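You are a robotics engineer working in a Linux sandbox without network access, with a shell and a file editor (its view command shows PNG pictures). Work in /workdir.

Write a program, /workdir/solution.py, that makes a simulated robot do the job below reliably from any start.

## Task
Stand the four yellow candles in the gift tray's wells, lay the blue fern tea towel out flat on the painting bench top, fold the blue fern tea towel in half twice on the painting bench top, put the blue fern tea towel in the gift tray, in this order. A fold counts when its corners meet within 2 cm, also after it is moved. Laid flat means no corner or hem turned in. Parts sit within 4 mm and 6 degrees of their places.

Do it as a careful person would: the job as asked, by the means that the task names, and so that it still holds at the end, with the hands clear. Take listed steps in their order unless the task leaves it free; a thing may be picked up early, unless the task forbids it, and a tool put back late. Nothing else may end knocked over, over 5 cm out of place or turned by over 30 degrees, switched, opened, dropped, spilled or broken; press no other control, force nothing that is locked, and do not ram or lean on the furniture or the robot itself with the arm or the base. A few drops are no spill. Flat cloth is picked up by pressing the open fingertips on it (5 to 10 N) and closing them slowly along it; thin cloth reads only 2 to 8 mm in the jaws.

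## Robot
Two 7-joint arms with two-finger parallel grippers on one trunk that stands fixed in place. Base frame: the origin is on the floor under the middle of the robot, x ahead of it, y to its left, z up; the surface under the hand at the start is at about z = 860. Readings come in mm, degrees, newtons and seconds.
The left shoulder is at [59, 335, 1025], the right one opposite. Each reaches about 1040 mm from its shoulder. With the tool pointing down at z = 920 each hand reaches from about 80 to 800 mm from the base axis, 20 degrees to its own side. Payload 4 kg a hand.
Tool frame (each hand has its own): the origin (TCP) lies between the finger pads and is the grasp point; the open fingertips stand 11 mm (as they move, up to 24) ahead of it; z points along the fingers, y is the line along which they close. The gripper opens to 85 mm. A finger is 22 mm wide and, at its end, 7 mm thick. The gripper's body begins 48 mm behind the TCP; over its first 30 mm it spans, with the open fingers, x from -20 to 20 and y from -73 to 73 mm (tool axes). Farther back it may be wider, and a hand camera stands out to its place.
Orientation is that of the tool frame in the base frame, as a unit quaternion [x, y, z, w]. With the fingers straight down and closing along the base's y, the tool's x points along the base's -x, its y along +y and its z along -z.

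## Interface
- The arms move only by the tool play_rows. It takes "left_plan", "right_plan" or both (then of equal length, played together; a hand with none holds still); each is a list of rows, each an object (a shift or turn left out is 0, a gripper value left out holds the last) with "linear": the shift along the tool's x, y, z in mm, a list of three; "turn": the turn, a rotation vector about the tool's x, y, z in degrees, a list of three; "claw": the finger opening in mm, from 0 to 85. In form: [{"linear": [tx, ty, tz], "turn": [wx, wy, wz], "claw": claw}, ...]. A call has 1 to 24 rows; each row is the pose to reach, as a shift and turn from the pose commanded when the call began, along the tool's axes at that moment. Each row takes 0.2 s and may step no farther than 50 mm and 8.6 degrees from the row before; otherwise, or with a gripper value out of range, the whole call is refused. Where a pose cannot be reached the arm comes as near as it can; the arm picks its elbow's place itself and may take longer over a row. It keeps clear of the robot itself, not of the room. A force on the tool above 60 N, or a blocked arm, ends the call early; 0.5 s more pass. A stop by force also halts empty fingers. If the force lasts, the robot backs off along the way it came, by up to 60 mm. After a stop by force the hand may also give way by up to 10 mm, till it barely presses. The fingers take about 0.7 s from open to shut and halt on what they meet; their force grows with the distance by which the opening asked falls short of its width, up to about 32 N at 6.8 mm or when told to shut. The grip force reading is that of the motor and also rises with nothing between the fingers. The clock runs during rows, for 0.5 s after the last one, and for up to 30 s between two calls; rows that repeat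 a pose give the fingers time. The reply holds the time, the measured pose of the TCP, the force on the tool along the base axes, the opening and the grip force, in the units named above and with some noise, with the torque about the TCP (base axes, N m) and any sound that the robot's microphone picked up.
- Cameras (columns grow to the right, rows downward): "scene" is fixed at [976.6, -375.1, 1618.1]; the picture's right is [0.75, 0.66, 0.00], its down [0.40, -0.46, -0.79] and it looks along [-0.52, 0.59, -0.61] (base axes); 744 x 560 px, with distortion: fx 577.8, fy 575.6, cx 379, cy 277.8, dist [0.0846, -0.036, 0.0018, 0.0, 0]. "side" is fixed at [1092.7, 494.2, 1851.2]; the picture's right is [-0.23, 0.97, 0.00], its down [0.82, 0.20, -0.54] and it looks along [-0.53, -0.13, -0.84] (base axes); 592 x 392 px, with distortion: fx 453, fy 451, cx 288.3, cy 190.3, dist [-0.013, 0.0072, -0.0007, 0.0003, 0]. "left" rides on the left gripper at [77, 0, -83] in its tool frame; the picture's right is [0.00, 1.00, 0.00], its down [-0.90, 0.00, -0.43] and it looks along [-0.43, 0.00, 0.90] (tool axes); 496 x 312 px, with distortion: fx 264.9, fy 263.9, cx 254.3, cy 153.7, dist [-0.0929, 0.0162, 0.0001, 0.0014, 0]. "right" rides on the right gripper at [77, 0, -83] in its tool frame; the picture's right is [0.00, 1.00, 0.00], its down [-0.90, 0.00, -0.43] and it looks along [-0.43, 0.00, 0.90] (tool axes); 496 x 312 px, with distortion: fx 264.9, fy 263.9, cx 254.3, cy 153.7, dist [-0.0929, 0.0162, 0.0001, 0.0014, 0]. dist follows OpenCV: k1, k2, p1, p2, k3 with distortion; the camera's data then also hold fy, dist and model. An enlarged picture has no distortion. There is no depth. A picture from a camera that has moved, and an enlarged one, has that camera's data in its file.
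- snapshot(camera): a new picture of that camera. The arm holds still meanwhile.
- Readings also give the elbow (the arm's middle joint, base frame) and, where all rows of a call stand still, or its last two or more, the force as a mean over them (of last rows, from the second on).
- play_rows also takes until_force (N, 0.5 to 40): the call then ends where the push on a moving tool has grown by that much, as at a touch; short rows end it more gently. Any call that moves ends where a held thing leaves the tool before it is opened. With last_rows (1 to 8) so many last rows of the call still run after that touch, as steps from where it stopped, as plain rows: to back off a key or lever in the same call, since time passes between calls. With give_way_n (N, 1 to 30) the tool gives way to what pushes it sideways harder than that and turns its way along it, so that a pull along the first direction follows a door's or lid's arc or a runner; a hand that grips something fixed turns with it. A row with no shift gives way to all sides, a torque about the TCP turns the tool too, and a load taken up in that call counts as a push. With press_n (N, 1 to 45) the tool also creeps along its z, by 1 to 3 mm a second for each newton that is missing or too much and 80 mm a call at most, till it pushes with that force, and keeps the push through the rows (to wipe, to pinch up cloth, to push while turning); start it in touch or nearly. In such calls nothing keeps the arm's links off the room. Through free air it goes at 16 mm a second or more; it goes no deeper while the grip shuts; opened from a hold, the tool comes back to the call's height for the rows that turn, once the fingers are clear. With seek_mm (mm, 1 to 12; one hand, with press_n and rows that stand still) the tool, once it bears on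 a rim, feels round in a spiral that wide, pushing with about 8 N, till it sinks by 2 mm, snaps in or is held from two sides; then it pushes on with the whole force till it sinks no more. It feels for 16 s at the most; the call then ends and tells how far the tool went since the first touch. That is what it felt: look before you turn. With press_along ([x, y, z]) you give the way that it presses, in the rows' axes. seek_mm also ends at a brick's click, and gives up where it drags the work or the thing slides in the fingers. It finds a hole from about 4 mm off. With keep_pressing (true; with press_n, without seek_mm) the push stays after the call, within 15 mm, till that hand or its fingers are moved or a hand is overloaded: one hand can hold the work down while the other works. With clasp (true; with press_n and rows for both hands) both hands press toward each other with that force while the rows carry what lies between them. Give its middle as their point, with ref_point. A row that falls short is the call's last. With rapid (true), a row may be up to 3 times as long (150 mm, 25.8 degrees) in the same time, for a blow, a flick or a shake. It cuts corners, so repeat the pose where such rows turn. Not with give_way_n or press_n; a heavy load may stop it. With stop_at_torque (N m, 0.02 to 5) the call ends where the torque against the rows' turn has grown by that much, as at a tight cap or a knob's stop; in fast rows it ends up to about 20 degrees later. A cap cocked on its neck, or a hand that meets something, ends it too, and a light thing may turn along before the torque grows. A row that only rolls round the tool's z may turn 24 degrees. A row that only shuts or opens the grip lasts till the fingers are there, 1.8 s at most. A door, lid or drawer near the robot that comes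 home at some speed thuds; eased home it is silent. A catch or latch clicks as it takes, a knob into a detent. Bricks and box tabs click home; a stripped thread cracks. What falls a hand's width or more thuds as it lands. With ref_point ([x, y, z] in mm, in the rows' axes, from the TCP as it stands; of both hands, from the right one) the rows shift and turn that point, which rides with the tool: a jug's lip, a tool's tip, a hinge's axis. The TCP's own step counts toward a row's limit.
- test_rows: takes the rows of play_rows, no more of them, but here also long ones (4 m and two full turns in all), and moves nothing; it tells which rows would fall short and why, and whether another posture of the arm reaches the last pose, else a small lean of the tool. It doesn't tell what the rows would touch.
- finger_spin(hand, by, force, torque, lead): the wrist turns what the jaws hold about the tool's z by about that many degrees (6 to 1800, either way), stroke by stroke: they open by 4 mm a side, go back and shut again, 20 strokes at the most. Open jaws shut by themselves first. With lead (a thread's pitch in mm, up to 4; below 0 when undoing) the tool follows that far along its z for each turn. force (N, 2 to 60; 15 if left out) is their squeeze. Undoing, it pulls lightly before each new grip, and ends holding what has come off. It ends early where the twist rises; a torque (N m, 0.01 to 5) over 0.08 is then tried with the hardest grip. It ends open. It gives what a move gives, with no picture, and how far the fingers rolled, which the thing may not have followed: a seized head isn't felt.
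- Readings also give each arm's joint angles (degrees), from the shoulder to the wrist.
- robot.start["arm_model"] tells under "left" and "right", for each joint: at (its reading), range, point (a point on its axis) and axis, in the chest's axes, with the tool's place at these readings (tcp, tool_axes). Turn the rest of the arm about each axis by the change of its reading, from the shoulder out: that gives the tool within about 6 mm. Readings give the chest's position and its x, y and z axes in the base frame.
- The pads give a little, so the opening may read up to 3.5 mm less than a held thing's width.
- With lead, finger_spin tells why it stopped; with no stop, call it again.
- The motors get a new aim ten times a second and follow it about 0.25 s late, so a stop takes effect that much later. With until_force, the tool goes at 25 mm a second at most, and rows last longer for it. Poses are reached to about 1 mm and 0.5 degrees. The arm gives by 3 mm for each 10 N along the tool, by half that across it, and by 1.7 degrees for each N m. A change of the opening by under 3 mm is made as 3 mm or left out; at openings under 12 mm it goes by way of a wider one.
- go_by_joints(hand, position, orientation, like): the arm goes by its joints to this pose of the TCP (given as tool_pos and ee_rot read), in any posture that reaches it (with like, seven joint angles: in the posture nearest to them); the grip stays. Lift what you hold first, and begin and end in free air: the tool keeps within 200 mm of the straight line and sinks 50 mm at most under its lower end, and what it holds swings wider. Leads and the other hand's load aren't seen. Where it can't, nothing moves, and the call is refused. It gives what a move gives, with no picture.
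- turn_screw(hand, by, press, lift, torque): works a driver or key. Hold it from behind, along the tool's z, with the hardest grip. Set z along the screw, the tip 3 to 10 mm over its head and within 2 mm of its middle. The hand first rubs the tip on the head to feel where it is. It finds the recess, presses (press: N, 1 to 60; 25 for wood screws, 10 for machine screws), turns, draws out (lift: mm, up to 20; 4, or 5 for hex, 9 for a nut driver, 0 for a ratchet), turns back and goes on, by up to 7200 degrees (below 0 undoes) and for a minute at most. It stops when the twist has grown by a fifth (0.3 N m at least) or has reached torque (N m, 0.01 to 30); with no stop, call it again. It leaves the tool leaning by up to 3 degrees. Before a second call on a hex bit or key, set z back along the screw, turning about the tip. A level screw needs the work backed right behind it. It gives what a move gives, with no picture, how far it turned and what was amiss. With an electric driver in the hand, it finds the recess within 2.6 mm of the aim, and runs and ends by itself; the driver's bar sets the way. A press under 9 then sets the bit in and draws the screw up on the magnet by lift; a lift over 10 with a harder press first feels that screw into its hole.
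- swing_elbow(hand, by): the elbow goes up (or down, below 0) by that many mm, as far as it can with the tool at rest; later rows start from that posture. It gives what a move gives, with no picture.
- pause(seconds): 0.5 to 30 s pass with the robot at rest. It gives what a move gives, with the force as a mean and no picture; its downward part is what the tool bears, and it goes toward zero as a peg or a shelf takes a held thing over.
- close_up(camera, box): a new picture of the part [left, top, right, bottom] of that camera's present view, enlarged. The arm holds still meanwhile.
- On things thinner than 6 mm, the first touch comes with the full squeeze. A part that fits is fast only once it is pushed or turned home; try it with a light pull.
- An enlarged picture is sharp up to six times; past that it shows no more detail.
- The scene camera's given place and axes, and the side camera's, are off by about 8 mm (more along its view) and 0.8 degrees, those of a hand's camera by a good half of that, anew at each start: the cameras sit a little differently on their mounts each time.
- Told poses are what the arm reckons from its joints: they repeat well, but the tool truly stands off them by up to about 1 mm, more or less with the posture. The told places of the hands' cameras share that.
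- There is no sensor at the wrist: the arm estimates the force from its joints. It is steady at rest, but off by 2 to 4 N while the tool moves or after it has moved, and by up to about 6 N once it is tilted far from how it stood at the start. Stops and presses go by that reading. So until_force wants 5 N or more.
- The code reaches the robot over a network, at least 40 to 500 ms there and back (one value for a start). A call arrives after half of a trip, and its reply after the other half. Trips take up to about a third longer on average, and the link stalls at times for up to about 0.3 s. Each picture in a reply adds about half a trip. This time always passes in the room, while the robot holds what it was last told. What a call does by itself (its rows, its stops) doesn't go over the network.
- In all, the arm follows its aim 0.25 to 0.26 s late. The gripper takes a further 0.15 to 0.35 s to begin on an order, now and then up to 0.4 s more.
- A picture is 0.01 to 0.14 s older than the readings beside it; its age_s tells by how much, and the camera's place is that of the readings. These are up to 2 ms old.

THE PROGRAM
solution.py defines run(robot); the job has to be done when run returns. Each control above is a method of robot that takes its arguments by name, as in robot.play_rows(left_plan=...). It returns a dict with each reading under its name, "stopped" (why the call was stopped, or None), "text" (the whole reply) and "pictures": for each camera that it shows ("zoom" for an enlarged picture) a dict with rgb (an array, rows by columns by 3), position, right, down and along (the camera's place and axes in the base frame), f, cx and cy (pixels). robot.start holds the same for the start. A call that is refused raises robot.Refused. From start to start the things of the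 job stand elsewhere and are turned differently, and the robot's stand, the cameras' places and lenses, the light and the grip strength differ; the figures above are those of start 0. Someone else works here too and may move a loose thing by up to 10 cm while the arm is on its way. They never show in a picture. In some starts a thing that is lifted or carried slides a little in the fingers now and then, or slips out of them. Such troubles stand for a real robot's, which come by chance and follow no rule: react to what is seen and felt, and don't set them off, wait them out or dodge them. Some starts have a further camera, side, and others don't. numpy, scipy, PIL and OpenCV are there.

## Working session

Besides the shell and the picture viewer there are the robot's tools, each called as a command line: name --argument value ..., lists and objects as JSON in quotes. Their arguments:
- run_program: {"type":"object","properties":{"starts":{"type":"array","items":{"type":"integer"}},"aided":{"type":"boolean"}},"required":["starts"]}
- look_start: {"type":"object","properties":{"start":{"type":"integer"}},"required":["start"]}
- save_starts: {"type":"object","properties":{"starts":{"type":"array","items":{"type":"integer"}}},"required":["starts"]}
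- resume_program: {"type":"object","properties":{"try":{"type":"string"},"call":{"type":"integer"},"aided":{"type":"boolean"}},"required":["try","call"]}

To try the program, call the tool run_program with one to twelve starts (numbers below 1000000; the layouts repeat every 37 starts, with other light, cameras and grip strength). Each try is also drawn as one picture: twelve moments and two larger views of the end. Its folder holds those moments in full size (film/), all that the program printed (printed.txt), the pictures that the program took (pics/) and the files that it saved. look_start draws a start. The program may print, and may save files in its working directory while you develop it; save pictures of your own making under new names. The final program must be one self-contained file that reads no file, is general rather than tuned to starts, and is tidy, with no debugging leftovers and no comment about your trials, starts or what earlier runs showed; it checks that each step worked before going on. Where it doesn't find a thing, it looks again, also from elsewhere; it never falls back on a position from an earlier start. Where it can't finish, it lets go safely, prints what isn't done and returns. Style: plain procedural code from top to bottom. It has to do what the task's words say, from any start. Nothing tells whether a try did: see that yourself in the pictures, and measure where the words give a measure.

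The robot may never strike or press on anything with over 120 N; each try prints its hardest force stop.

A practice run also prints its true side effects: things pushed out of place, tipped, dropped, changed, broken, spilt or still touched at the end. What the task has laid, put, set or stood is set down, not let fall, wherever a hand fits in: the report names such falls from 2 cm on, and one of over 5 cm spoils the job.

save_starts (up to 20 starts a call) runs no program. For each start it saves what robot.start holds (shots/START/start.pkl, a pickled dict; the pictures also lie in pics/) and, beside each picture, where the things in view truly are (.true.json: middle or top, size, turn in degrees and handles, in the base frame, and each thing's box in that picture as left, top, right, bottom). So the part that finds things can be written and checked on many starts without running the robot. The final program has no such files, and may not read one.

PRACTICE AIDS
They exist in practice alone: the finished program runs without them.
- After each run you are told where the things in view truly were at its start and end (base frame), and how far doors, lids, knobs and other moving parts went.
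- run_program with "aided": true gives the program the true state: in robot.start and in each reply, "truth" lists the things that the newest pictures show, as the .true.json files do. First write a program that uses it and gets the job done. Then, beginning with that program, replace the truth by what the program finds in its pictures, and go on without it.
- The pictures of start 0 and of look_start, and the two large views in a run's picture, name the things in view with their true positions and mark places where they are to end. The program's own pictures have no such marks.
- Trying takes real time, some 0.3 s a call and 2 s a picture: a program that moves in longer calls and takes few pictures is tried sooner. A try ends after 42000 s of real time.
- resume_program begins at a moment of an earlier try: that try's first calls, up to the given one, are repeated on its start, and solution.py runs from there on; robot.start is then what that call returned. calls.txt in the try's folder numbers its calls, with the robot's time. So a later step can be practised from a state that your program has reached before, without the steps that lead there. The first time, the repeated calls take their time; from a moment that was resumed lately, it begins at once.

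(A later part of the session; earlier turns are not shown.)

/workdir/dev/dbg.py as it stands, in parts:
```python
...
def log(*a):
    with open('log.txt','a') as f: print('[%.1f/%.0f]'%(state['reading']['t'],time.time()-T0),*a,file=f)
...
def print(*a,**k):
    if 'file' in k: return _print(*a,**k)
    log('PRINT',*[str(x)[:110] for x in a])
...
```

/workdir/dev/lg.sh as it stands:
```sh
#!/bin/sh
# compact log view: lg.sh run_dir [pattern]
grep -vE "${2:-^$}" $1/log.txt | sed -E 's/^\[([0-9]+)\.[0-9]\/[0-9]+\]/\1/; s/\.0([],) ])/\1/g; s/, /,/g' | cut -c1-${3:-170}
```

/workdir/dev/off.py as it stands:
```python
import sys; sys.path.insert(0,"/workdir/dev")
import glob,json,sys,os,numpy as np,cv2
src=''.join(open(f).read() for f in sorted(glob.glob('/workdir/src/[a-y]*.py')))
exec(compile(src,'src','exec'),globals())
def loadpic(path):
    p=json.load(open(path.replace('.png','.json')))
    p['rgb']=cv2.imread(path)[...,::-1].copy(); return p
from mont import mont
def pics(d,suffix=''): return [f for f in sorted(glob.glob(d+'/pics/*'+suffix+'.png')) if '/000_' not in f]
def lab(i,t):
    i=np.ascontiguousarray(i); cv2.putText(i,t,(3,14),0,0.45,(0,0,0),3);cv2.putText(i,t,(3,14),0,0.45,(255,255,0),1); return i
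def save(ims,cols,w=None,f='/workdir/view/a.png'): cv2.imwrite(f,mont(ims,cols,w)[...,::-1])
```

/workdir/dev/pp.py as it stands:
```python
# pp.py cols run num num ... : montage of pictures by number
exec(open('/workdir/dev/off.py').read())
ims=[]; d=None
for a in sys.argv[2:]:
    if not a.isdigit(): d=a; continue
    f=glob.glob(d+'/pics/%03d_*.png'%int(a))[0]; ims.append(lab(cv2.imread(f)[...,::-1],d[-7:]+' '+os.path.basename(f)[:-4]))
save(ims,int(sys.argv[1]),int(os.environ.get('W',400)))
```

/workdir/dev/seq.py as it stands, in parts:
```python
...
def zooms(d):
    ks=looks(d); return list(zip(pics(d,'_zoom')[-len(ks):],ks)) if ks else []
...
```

View /workdir/view/a.png

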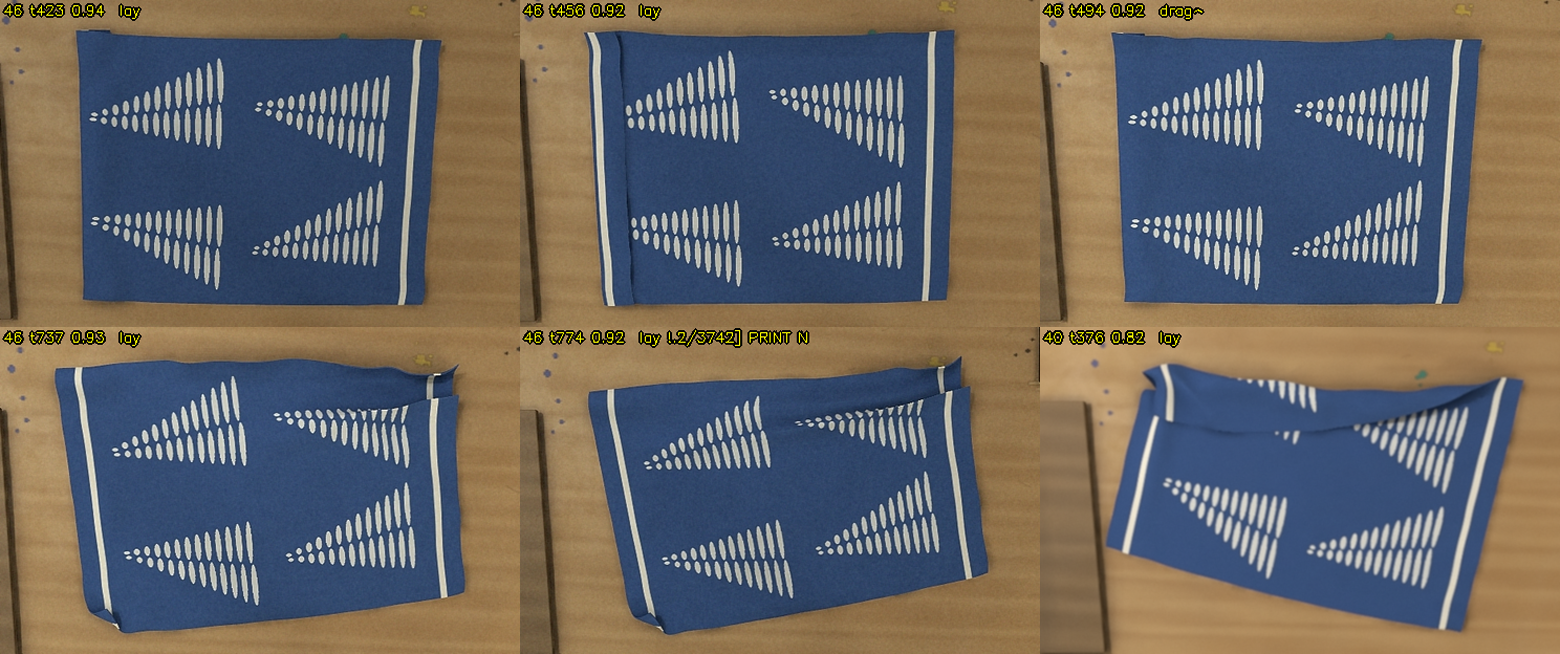

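```bash
cd /workdir && sh dev/lg.sh runs/042_start49 "SEE|unevenness|outline" 190 | awk '($1>=410 && $1<442) || ($1>=573 && $1<602)'; grep -A3 SHORT runs/042_start49/log.txt | cut -c1-330; grep -B2 -A2 STOP runs/042_start40/log.txt | tail -6 | cut -c1-200; cat dev/x6.py | head -60
```

```text
410 corners [[339,127,863],[586,114,878],[581,-260,862],[324,-246,861]] open 1 top 878.0
410   seen [([325,-246],1),([336,128],1),([581,-257],1),([589,122],1)]
410 DO fold_lengthwise
410 pinch {left:([349,106.1],88.45),right:([340.1,-224.3],-91.55)}
419   shut l z1 gap 1.9 gf 26 F[-3,-1,11] r z2 gap 2.2 gf 27 F[0,0,10]
422 draw_taut -> 331.76
424   seen [([502,100],0.95)]
424 corner_near -> [473.2,126.3]
424   seen [([471,-266],1)]
424 corner_near -> [470.9,-266.4]
441 corners [[463,110,865],[490,101,877],[477,-273,862],[466,-253,877]] open 0.54 top 877.0
441   pairs 31 27
441 striped_end -> {place:[422.3,112.6],out:[0.03,1],bend:6.53,span:141.42,hem:23.54}
441 striped_end -> {place:[416.7,-267.3],out:[0.06,-1],bend:10.11,span:121.18,hem:25.48}
441 strip_flaw -> 2.20
573 corners [[486,93,870],[488,89,871],[484,-278,868],[476,-265,878]] open 0.52 top 878.0
573   pairs 5 18
573 striped_end -> {place:[424.7,96.5],out:[0.03,1],bend:5.47,span:126.37,hem:20.16}
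573 striped_end -> {place:[424,-276.8],out:[0.08,-1],bend:5.07,span:125.21,hem:21.63}
573 strip_flaw -> 0.85
573 DO fold_across
573 pinch {right:([424.3,82.5],-1.53)}
581   shut r z2 gap 10 gf 27 F[-1,-3,10]
601 corners [[486,-301,879],[481,-146,868],[493,-306,867],[480,-301,875]] open 0.3 top 886.0
601   spread 160
601 striped_end -> {place:[431.5,-310],out:[0.11,-0.99],bend:8.79,span:125.61,hem:23.65}
601 packet_flaw -> 2.58
[205.9/496] SHORT {right:(([482.2, -51.1, 915.0],45.00,0.00,None),([499.5, 77.8, 867.0],45.00,0.00,None))}
[205.9/496]    | l [478.6, 637.6, 1138.4] F[-1.2, -0.4, 0.7] gap 85.1 gf 0.1 | r [483.5, -39.4, 909.9] F[-0.3, -0.3, -0.5] gap 2.2 gf 26.5
[205.9/496] t: 205.9 left_tool_pos: [478.6, 637.7, 1162.4] left_ee_rot: [0.905, 0.425, 0.0, 0.002] left_force: [-1.2, -0.4, 0.7] left_moment: [0.08, -0.18, 0.07] left_finger_gap: 85.1 left_grasp_force: 0.1 left_joint angles: [-27.4, 31.4, 22.4, 43.4, -12.2, 106.8, -7.1] left_elbow: [254.0, 436.9, 1382.8] right_tool_pos: [483.6, 
[205.9/496] PRINT Spreading the towel again: the right hand fell short
[207.0/503] SHORT {right:(([483.5, -39.4, 980.0],None,None,None),([420.6, -77.2, 980.0],None,0.00,None),([570.6, -77.2, 875.0],None,None,None))}
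[207.0/503]    | l [478.7, 637.5, 1138.3] F[-1.2, -0.1, 0.6] gap 85.1 gf 0.1 | r [485.3, -40.2, 934.2] F[0.0, -0.2, -0.4] gap 2.2 gf 27.2
[207.0/503] t: 207.0 left_tool_pos: [478.7, 637.6, 1162.3] left_ee_rot: [0.905, 0.425, 0.0, 0.002] left_force: [-1.2, -0.1, 0.6] left_moment: [0.03, -0.17, 0.06] left_finger_gap: 85.1 left_grasp_force: 0.1 left_joint angles: [-27.3, 31.5, 22.4, 43.4, -12.2, 106.8, -7.1] left_elbow: [253.9, 436.9, 1382.1] right_tool_pos: [485.2, 
[207.0/503] PRINT Cut short: the right hand fell short
--
[841.3/3632] DO slide
[852.4/3673] PRINT Not done: the towel is not folded and in the tray (its folds would not hold).
[855.1/3690] STOP stopped in row 3 (right hand): the held thing left the tool; the commanded pose is now the
[855.1/3690] PRINT Cut short: stopped in row 3 (right hand): the held thing left the tool; the commanded pose is now the measured one
[855.1/3690] END
exec(open('/workdir/dev/xlib.py').read())
def peek(robot,tag,cams=()):
    m=(pose_of('left')[0]+pose_of('right')[0])/2
    for c in cams:
        p=robot.start['pictures'][c]; zoom(robot,m-[10,0,10],c,p['f']*210/np.linalg.norm(m-p['position']))
    gs(tag,HANDS)
def fars(robot):
    q=Q(robot); i=tw().get('i')
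    if 'fi' not in state:
        k=np.argsort(-q[:,0])[:2]; state['fi']=k[np.argsort(-q[k,1])]
    return q[state['fi'],:2]
def pairs(robot):
    q=Q(robot); log('pairs %.0f %.0f'%(np.linalg.norm(q[0]-q[1]),np.linalg.norm(q[2]-q[3])),q.astype(int).tolist())
def fold(robot,W=None,leans=(1.5,7,14,20,24,25),end=13.,H=80.,wipe=WIPE,claw=30.,back=PLEAT,stops=(2,5)):
    robot.start['pictures']['side']=snap(robot,'side')
    tips=np.array([pose_of(h)[0][:2] for h in HANDS]); half=(W or np.linalg.norm(tips[0]-tips[1]))/2
    far=fars(robot); log('W',np.linalg.norm(tips[0]-tips[1]))
    def beside(hem,offset):
        way=unit(hem[0]-hem[1]); return {h:(hem.mean(0)+SIDE[h]*half*way+offset*along(heading(way)-90.),heading(SIDE[h]*way)) for h in HANDS}
    ahead=along(heading(tips[0]-tips[1])-90)
    peek(robot,'pinched')
    far=far-max(far[:,0].min()+GATHER-state['edge']-165.,GATHER)*ahead+GATHER*ahead
    starts=beside(far,PLEAT-TOWEL_WIDTH)
    move(robot,{h:to(at(tips.mean(0)+SIDE[h]*half*unit(tips[0]-tips[1]),BENCH+30.)) for h in HANDS},speed=120.)
    peek(robot,'lifted')
    path={h:[] for h in HANDS}
    for k,(share,lift) in enumerate(ARC):
        ends=beside(far,-back)
        for h in HANDS: path[h].append(to(at(starts[h][0]+share*(ends[h][0]-starts[h][0]),BENCH+end+lift*H),starts[h][1]+share*wrap(ends[h][1]-starts[h][1]),-leans[k]*ahead))
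        if k in stops:
            move(robot,path,speed=120. if k<3 else 150.); path={h:[] for h in HANDS}; peek(robot,'arc %d'%k)
            if k==2: far=fars(robot)
    lines={h:(pose_of(h)[0][:2],ahead) for h in HANDS}
    grip(robot,HANDS,claw); ends_(robot,lines)
    iron(robot,lines,BENCH+2.,wipe); up(robot,HANDS,40); ends_(robot,lines); pairs(robot)
    return lines
def ends_(robot,lines):
    for h in HANDS: close_up(robot,h,at(lines[h][0]+[10,22*SIDE[h]],868),48.)
    p=robot.start['pictures']['side']; m=at(lines['right'][0]+[10,-15],872); zoom(robot,m,'side',50)
def again(robot,lines,strokes,out=10.):
    lines={h:(p+SIDE[h]*out*along(heading(w)+90),w) for h,(p,w) in lines.items()}
    iron(robot,lines,BENCH+2.,strokes); up(robot,HANDS,40); ends_(robot,lines); pairs(robot)
```

```bash
cd /workdir && python3 - <<'EOF'
exec(open('/workdir/dev/seq.py').read().split("if __name__")[0])
d='runs/042_start49'
Z=zooms(d)
for f,k in Z: 
    if k['t'] in('410','441','573','601'): print(k['t'],f)
print([os.path.basename(f) for f in pics(d)][-75:-20])
EOF
grep -A3 SHORT runs/042_start49/log.txt | grep -o "right_tool_pos.*" | head -2; grep -E "untwist|room" runs/042_start49/log.txt | head -4 | cut -c1-150
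```

```text
410 runs/042_start49/pics/231_zoom.png
441 runs/042_start49/pics/250_zoom.png
573 runs/042_start49/pics/313_zoom.png
601 runs/042_start49/pics/330_zoom.png
['027_left.png', '029_zoom.png', '031_left.png', '036_zoom.png', '044_left.png', '047_zoom.png', '049_left.png', '052_left.png', '055_zoom.png', '057_left.png', '062_zoom.png', '075_left.png', '078_zoom.png', '080_left.png', '093_zoom.png', '095_left.png', '100_zoom.png', '107_left.png', '110_left.png', '112_zoom.png', '114_left.png', '119_zoom.png', '126_left.png', '130_right.png', '132_right.png', '133_zoom.png', '145_right.png', '146_zoom.png', '157_right.png', '158_zoom.png', '170_right.png', '171_zoom.png', '182_right.png', '183_zoom.png', '199_right.png', '200_zoom.png', '214_right.png', '215_zoom.png', '230_right.png', '231_zoom.png', '233_right.png', '240_left.png', '241_right.png', '249_right.png', '250_zoom.png', '252_right.png', '253_zoom.png', '268_right.png', '269_zoom.png', '283_right.png', '284_zoom.png', '293_right.png', '294_zoom.png', '296_right.png', '303_left.png']
right_tool_pos: [483.6, -39.4, 933.9] right_ee_rot: [0.924, 0.383, -0.002, -0.001] right_force: [-0.3, -0.
right_tool_pos: [485.2, -40.3, 958.2] right_ee_rot: [0.925, 0.38, 0.002, -0.001] right_force: [0.0, -0.2, 
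[186.7/430] room [460.6, -77.2]
[195.9/444] untwist right [129.7, -36.4, 77.9, 109.4, 36.8, 80.7, 39.0] [129.7, -36.4, 77.9, 109.4, 36.8, 80.7, 39.0]
[219.8/536] untwist right [72.6, -8.0, 60.4, 116.6, 9.0, 66.2, -134.4] [72.6, -8.0, 60.4, 116.6, 9.0, 66.2, -134.4]
```

```bash
cd /workdir && W=400 python3 dev/pp.py 4 runs/042_start49 231 240 241 250 313 315 330 ; grep -A3 SHORT runs/042_start49/log.txt | sed -n 3p | cut -c330-600; grep -c untwist runs/042_start*/log.txt | tr '\n' ' '; grep -h untwist runs/042_start*/log.txt | sed 's/, /,/g' | cut -c1-130
```

```text
 -39.4, 933.9] right_ee_rot: [0.924, 0.383, -0.002, -0.001] right_force: [-0.3, -0.
runs/042_start39/log.txt:2 runs/042_start40/log.txt:0 runs/042_start43/log.txt:3 runs/042_start45/log.txt:2 runs/042_start46/log.txt:2 runs/042_start47/log.txt:1 runs/042_start49/log.txt:2 runs/042_start51/log.txt:2 runs/042_start53/log.txt:1 runs/042_start55/log.txt:2 runs/042_start56/log.txt:0 runs/042_start57/log.txt:1 [414.1/819] untwist right [50.0,31.2,88.9,59.1,-20.0,105.7,-52.5] [12.4,16.9,6.6,57.2,15.7,104.6,-81.8]
[697.1/2316] untwist left [-21.8,14.3,-70.2,69.4,25.3,92.8,-40.9] [16.8,6.3,-15.2,70.1,10.5,89.6,-29.1]
[210.5/434] untwist right [55.5,35.1,95.8,57.7,-25.1,110.2,-54.6] [23.3,17.7,13.5,56.1,13.4,106.6,-86.6]
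[729.5/3244] untwist left [-90.0,2.5,-79.2,97.5,-1.0,65.5,11.7] [-70.2,0.5,-57.7,97.6,-3.5,65.8,13.8]
[739.0/3263] untwist left [-36.3,9.8,-69.7,72.3,17.6,89.1,-28.3] [0.5,3.6,-22.0,73.3,7.4,87.3,-19.8]
[43.2/95] untwist left [-5.1,31.3,-66.2,48.5,43.3,101.6,-40.5] [29.0,21.2,12.5,50.1,0.8,93.2,-18.4]
[173.9/369] untwist right [39.3,41.5,91.8,42.1,-37.3,113.2,-56.7] [23.9,28.8,28.6,41.2,3.7,106.6,-77.9]
[40.6/112] untwist left [-36.6,22.6,-77.7,64.7,32.1,94.1,-30.6] [-1.6,10.0,-14.6,65.7,5.8,88.1,-11.6]
[280.3/648] untwist right [54.8,38.9,96.2,51.5,-31.8,111.9,-60.0] [22.3,22.1,4.0,49.6,16.8,107.3,-93.5]
[165.3/392] untwist right [41.7,24.4,65.2,56.9,-7.7,103.4,-62.8] [12.0,18.2,8.2,55.3,14.9,104.6,-80.2]
[195.9/444] untwist right [129.7,-36.4,77.9,109.4,36.8,80.7,39.0] [129.7,-36.4,77.9,109.4,36.8,80.7,39.0]
[219.8/536] untwist right [72.6,-8.0,60.4,116.6,9.0,66.2,-134.4] [72.6,-8.0,60.4,116.6,9.0,66.2,-134.4]
[43.4/114] untwist left [129.0,-15.8,108.5,68.5,20.1,89.5,-15.2] [0.9,8.7,-1.0,67.0,1.1,87.3,-2.0]
[201.0/467] untwist right [53.0,42.4,100.6,47.4,-38.6,116.1,-60.5] [33.9,25.2,25.2,46.0,7.0,108.2,-88.5]
[205.7/459] untwist right [140.7,-18.2,130.5,61.7,31.9,103.7,-80.1] [-2.2,14.6,4.3,60.4,15.9,99.7,-70.0]
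[193.7/406] untwist right [59.2,14.9,62.4,66.8,3.5,102.6,-77.1] [21.4,10.7,7.5,65.2,15.7,105.0,-89.9]
[631.4/2772] untwist left [-116.6,16.5,-118.7,103.6,16.2,68.0,-4.7] [-45.2,-7.7,-25.3,104.0,-9.4,67.5,22.3]
[244.5/484] untwist right [55.8,36.0,83.6,47.5,-24.8,112.5,-70.3] [37.3,25.1,26.5,46.0,6.6,109.4,-91.0]
```

View /workdir/view/a.png

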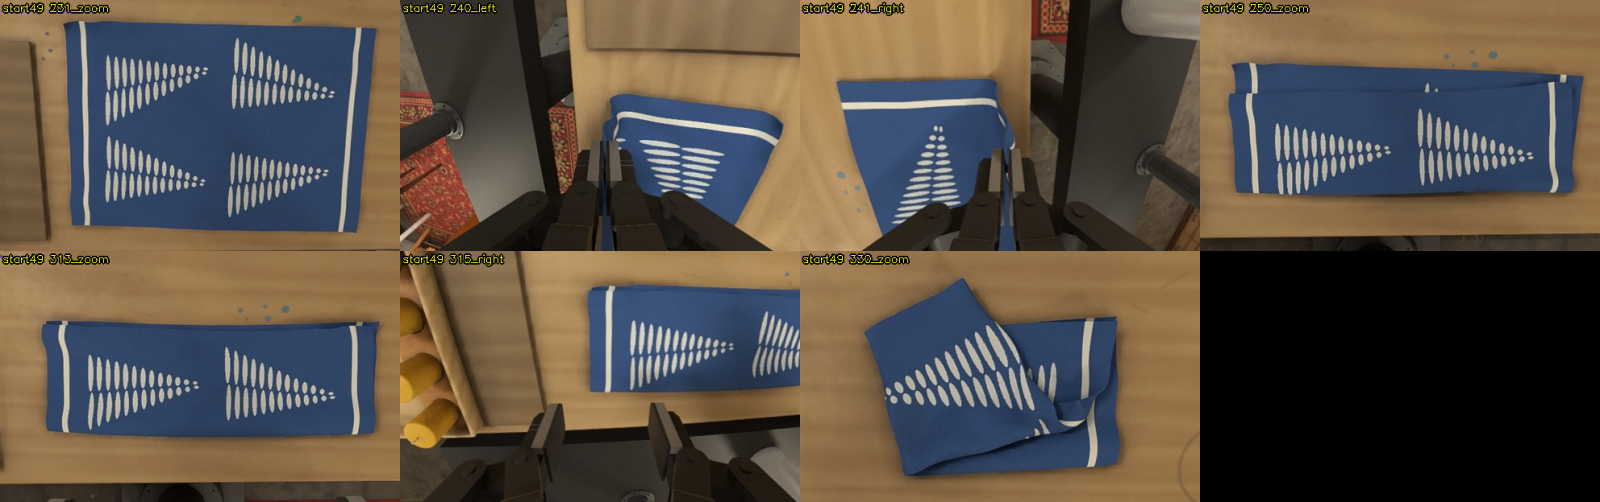

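```bash
cd /workdir && cat > dev/k11.py <<'EOF'
# fold 2: how far the resting end slid, and where the moved end landed relative to the commanded finger place
import sys,re,ast,numpy as np
for d in sys.argv[1:]:
    L=open(d+'/log.txt').read().split('\n')
    for i,l in enumerate(L):
        if 'DO fold_across' not in l: continue
        ends=[[ast.literal_eval(x) for x in re.findall(r'\[[-\d., ]+\]',m[m.index('->'):])[:2]] for m in L[i-4:i] if 'striped_end' in m]
        q0=[np.array(ast.literal_eval(m[m.index('[[' ):m.index(']]')+2])) for m in L[:i] if ' corners ' in m][-1]
        q1=[np.array(ast.literal_eval(m[m.index('[[' ):m.index(']]')+2])) for m in L[i:] if ' corners ' in m]
        if not q1 or len(ends)<2: continue
        q1=q1[0]; p,o=map(np.array,min(ends,key=lambda e:e[0][1])); side=np.array([-o[1],o[0]])
        rest=np.argsort(q0[:,1])[:2]; mv=np.argsort(q0[:,1])[2:]
        g=[m for m in L[i:] if 'shut' in m][0].split('shut')[1][:22]
        print(d[5:8],d[-2:],'rest before',((q0[rest,:2]-p)@o).round(),'slid',((q1-q0)[rest,:2]@o).round(),((q1-q0)[rest,:2]@side).round(),'moved',((q1[mv,:2]-p)@o).round(),'side',((q1[mv,:2]-p)@side).round(),'rest side',((q1[rest,:2]-p)@side).round(),g)
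EOF
python3 dev/k11.py runs/042_start* runs/037_start*
```

```text
042 39 rest before [-1. -3.] slid [-17. -16.] [-2. -1.] moved [-26. -15.] side [63. 63.] rest side [62. 63.]  r z0 gap 8.8 gf 7 F[0
042 40 rest before [-2. -4.] slid [-4. -4.] [-4. -3.] moved [-10.   1.] side [57. 53.] rest side [62. 63.]  r z2 gap 6.5 gf 10 F[
042 43 rest before [ 1. -0.] slid [-10. -10.] [-1.  1.] moved [-8. -9.] side [60. 61.] rest side [60. 63.]  r z2 gap 8.4 gf 32 F[
042 45 rest before [-0. -5.] slid [-12. -10.] [-0. -0.] moved [-12. -14.] side [66. 56.] rest side [65. 61.]  r z1 gap 5.1 gf 41 F[
042 49 rest before [ 6. -8.] slid [29. 36.] [7. 1.] moved [-126.   29.] side [67. 60.] rest side [67. 54.]  r z2 gap 10.0 gf 27 F
042 51 rest before [2. 1.] slid [-4. -5.] [-7. -3.] moved [ 4. 11.] side [51. 59.] rest side [58. 58.]  l z2 gap 6.4 gf 15 F[
042 53 rest before [-2. -4.] slid [-12. -11.] [ 0. -1.] moved [-16.  -9.] side [63. 63.] rest side [64. 62.]  r z2 gap 5.9 gf 32 F[
042 55 rest before [ 1. -3.] slid [-8. -7.] [-0.  1.] moved [-14.  -6.] side [61. 62.] rest side [64. 62.]  r z2 gap 6.5 gf 14 F[
042 56 rest before [ 1. -6.] slid [-16. -14.] [-4. 12.] moved [-8.  0.] side [65. 62.] rest side [59. 61.]  r z1 gap 8.1 gf 20 F[
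042 57 rest before [ 4. -4.] slid [-2. -2.] [-2. -2.] moved [-9. -4.] side [62. 64.] rest side [54. 62.]  l z2 gap 5.9 gf 13 F[
037 t1 rest before [ 2. -5.] slid [0. 0.] [0. 0.] moved [-372. -374.] side [65. 68.] rest side [62. 62.]  r z28 gap 33.7 gf 6 F
037 t1 rest before [ 3. -4.] slid [0. 0.] [0. 0.] moved [-371. -373.] side [64. 68.] rest side [61. 61.]  r z32 gap 50.5 gf 0 F
037 t1 rest before [ 3. -4.] slid [-2. -1.] [-1. -2.] moved [-365. -367.] side [64. 67.] rest side [61. 60.]  r z24 gap 62.4 gf 20 
037 t1 rest before [ 2. -4.] slid [0. 0.] [0. 0.] moved [-365. -366.] side [62. 64.] rest side [62. 61.]  r z30 gap 50.5 gf 1 F
037 t1 rest before [ 2. -4.] slid [0. 0.] [0. 0.] moved [-367. -368.] side [60. 62.] rest side [62. 61.]  r z22 gap 62.0 gf 20 
037 t1 rest before [ 2. -4.] slid [-17. -17.] [4. 4.] moved [  -1. -222.] side [20. 67.] rest side [65. 64.]  r z3 gap 5.6 gf 4 F[0
037 11 rest before [ 4. -2.] slid [-12. -12.] [-1.  3.] moved [-1. -7.] side [60. 63.] rest side [62. 63.]  r z2 gap 6.5 gf 9 F[0
037 13 rest before [-2. -2.] slid [1. 4.] [-6. -3.] moved [-3.  3.] side [63. 37.] rest side [-0. 61.]  r z1 gap 5.7 gf 38 F[
037 17 rest before [  5. -10.] slid [-7.  0.] [4. 3.] moved [-150.   -4.] side [6. 4.] rest side [53. 19.]  l z2 gap 2.9 gf 30 F[
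037 21 rest before [-3. -8.] slid [-14.  -7.] [-0.  6.] moved [ -7. -15.] side [64. 64.] rest side [63. 48.]  l z2 gap 5.0 gf 42 F[
037 24 rest before [-1. -4.] slid [-11. -11.] [-2.  1.] moved [-11.  -3.] side [64. 61.] rest side [63. 65.]  r z2 gap 7.8 gf 23 F[
037 27 rest before [  2. -11.] slid [-3.  1.] [-4. -4.] moved [-1. -4.] side [63. 52.] rest side [36. 65.]  r z2 gap 4.8 gf 30 F[
037 31 rest before [ 3. -6.] slid [-7. -4.] [0. 8.] moved [-3. -7.] side [52. 57.] rest side [63. 60.]  l z2 gap 7.6 gf 17 F[
037 32 rest before [ 1. -5.] slid [-5. -4.] [-0.  1.] moved [-4.  6.] side [57. 48.] rest side [62. 64.]  l z2 gap 8.9 gf 28 F[
037 34 rest before [ -5. -16.] slid [-6. -5.] [-27.  -3.] moved [-152.  -10.] side [111.  -0.] rest side [14. 43.]  r z3 gap 4.1 gf 23 F[
037 34 rest before [ -2. -35.] slid [ 6. 10.] [-2. -6.] moved [ 6. 22.] side [24. 53.] rest side [54. 29.]  r z1 gap 3.2 gf 23 F[
037 t5 rest before [ 1. -4.] slid [-5. -4.] [-1.  0.] moved [-1.  5.] side [59. 59.] rest side [59. 61.]  r z2 gap 4.8 gf 39 F[
```

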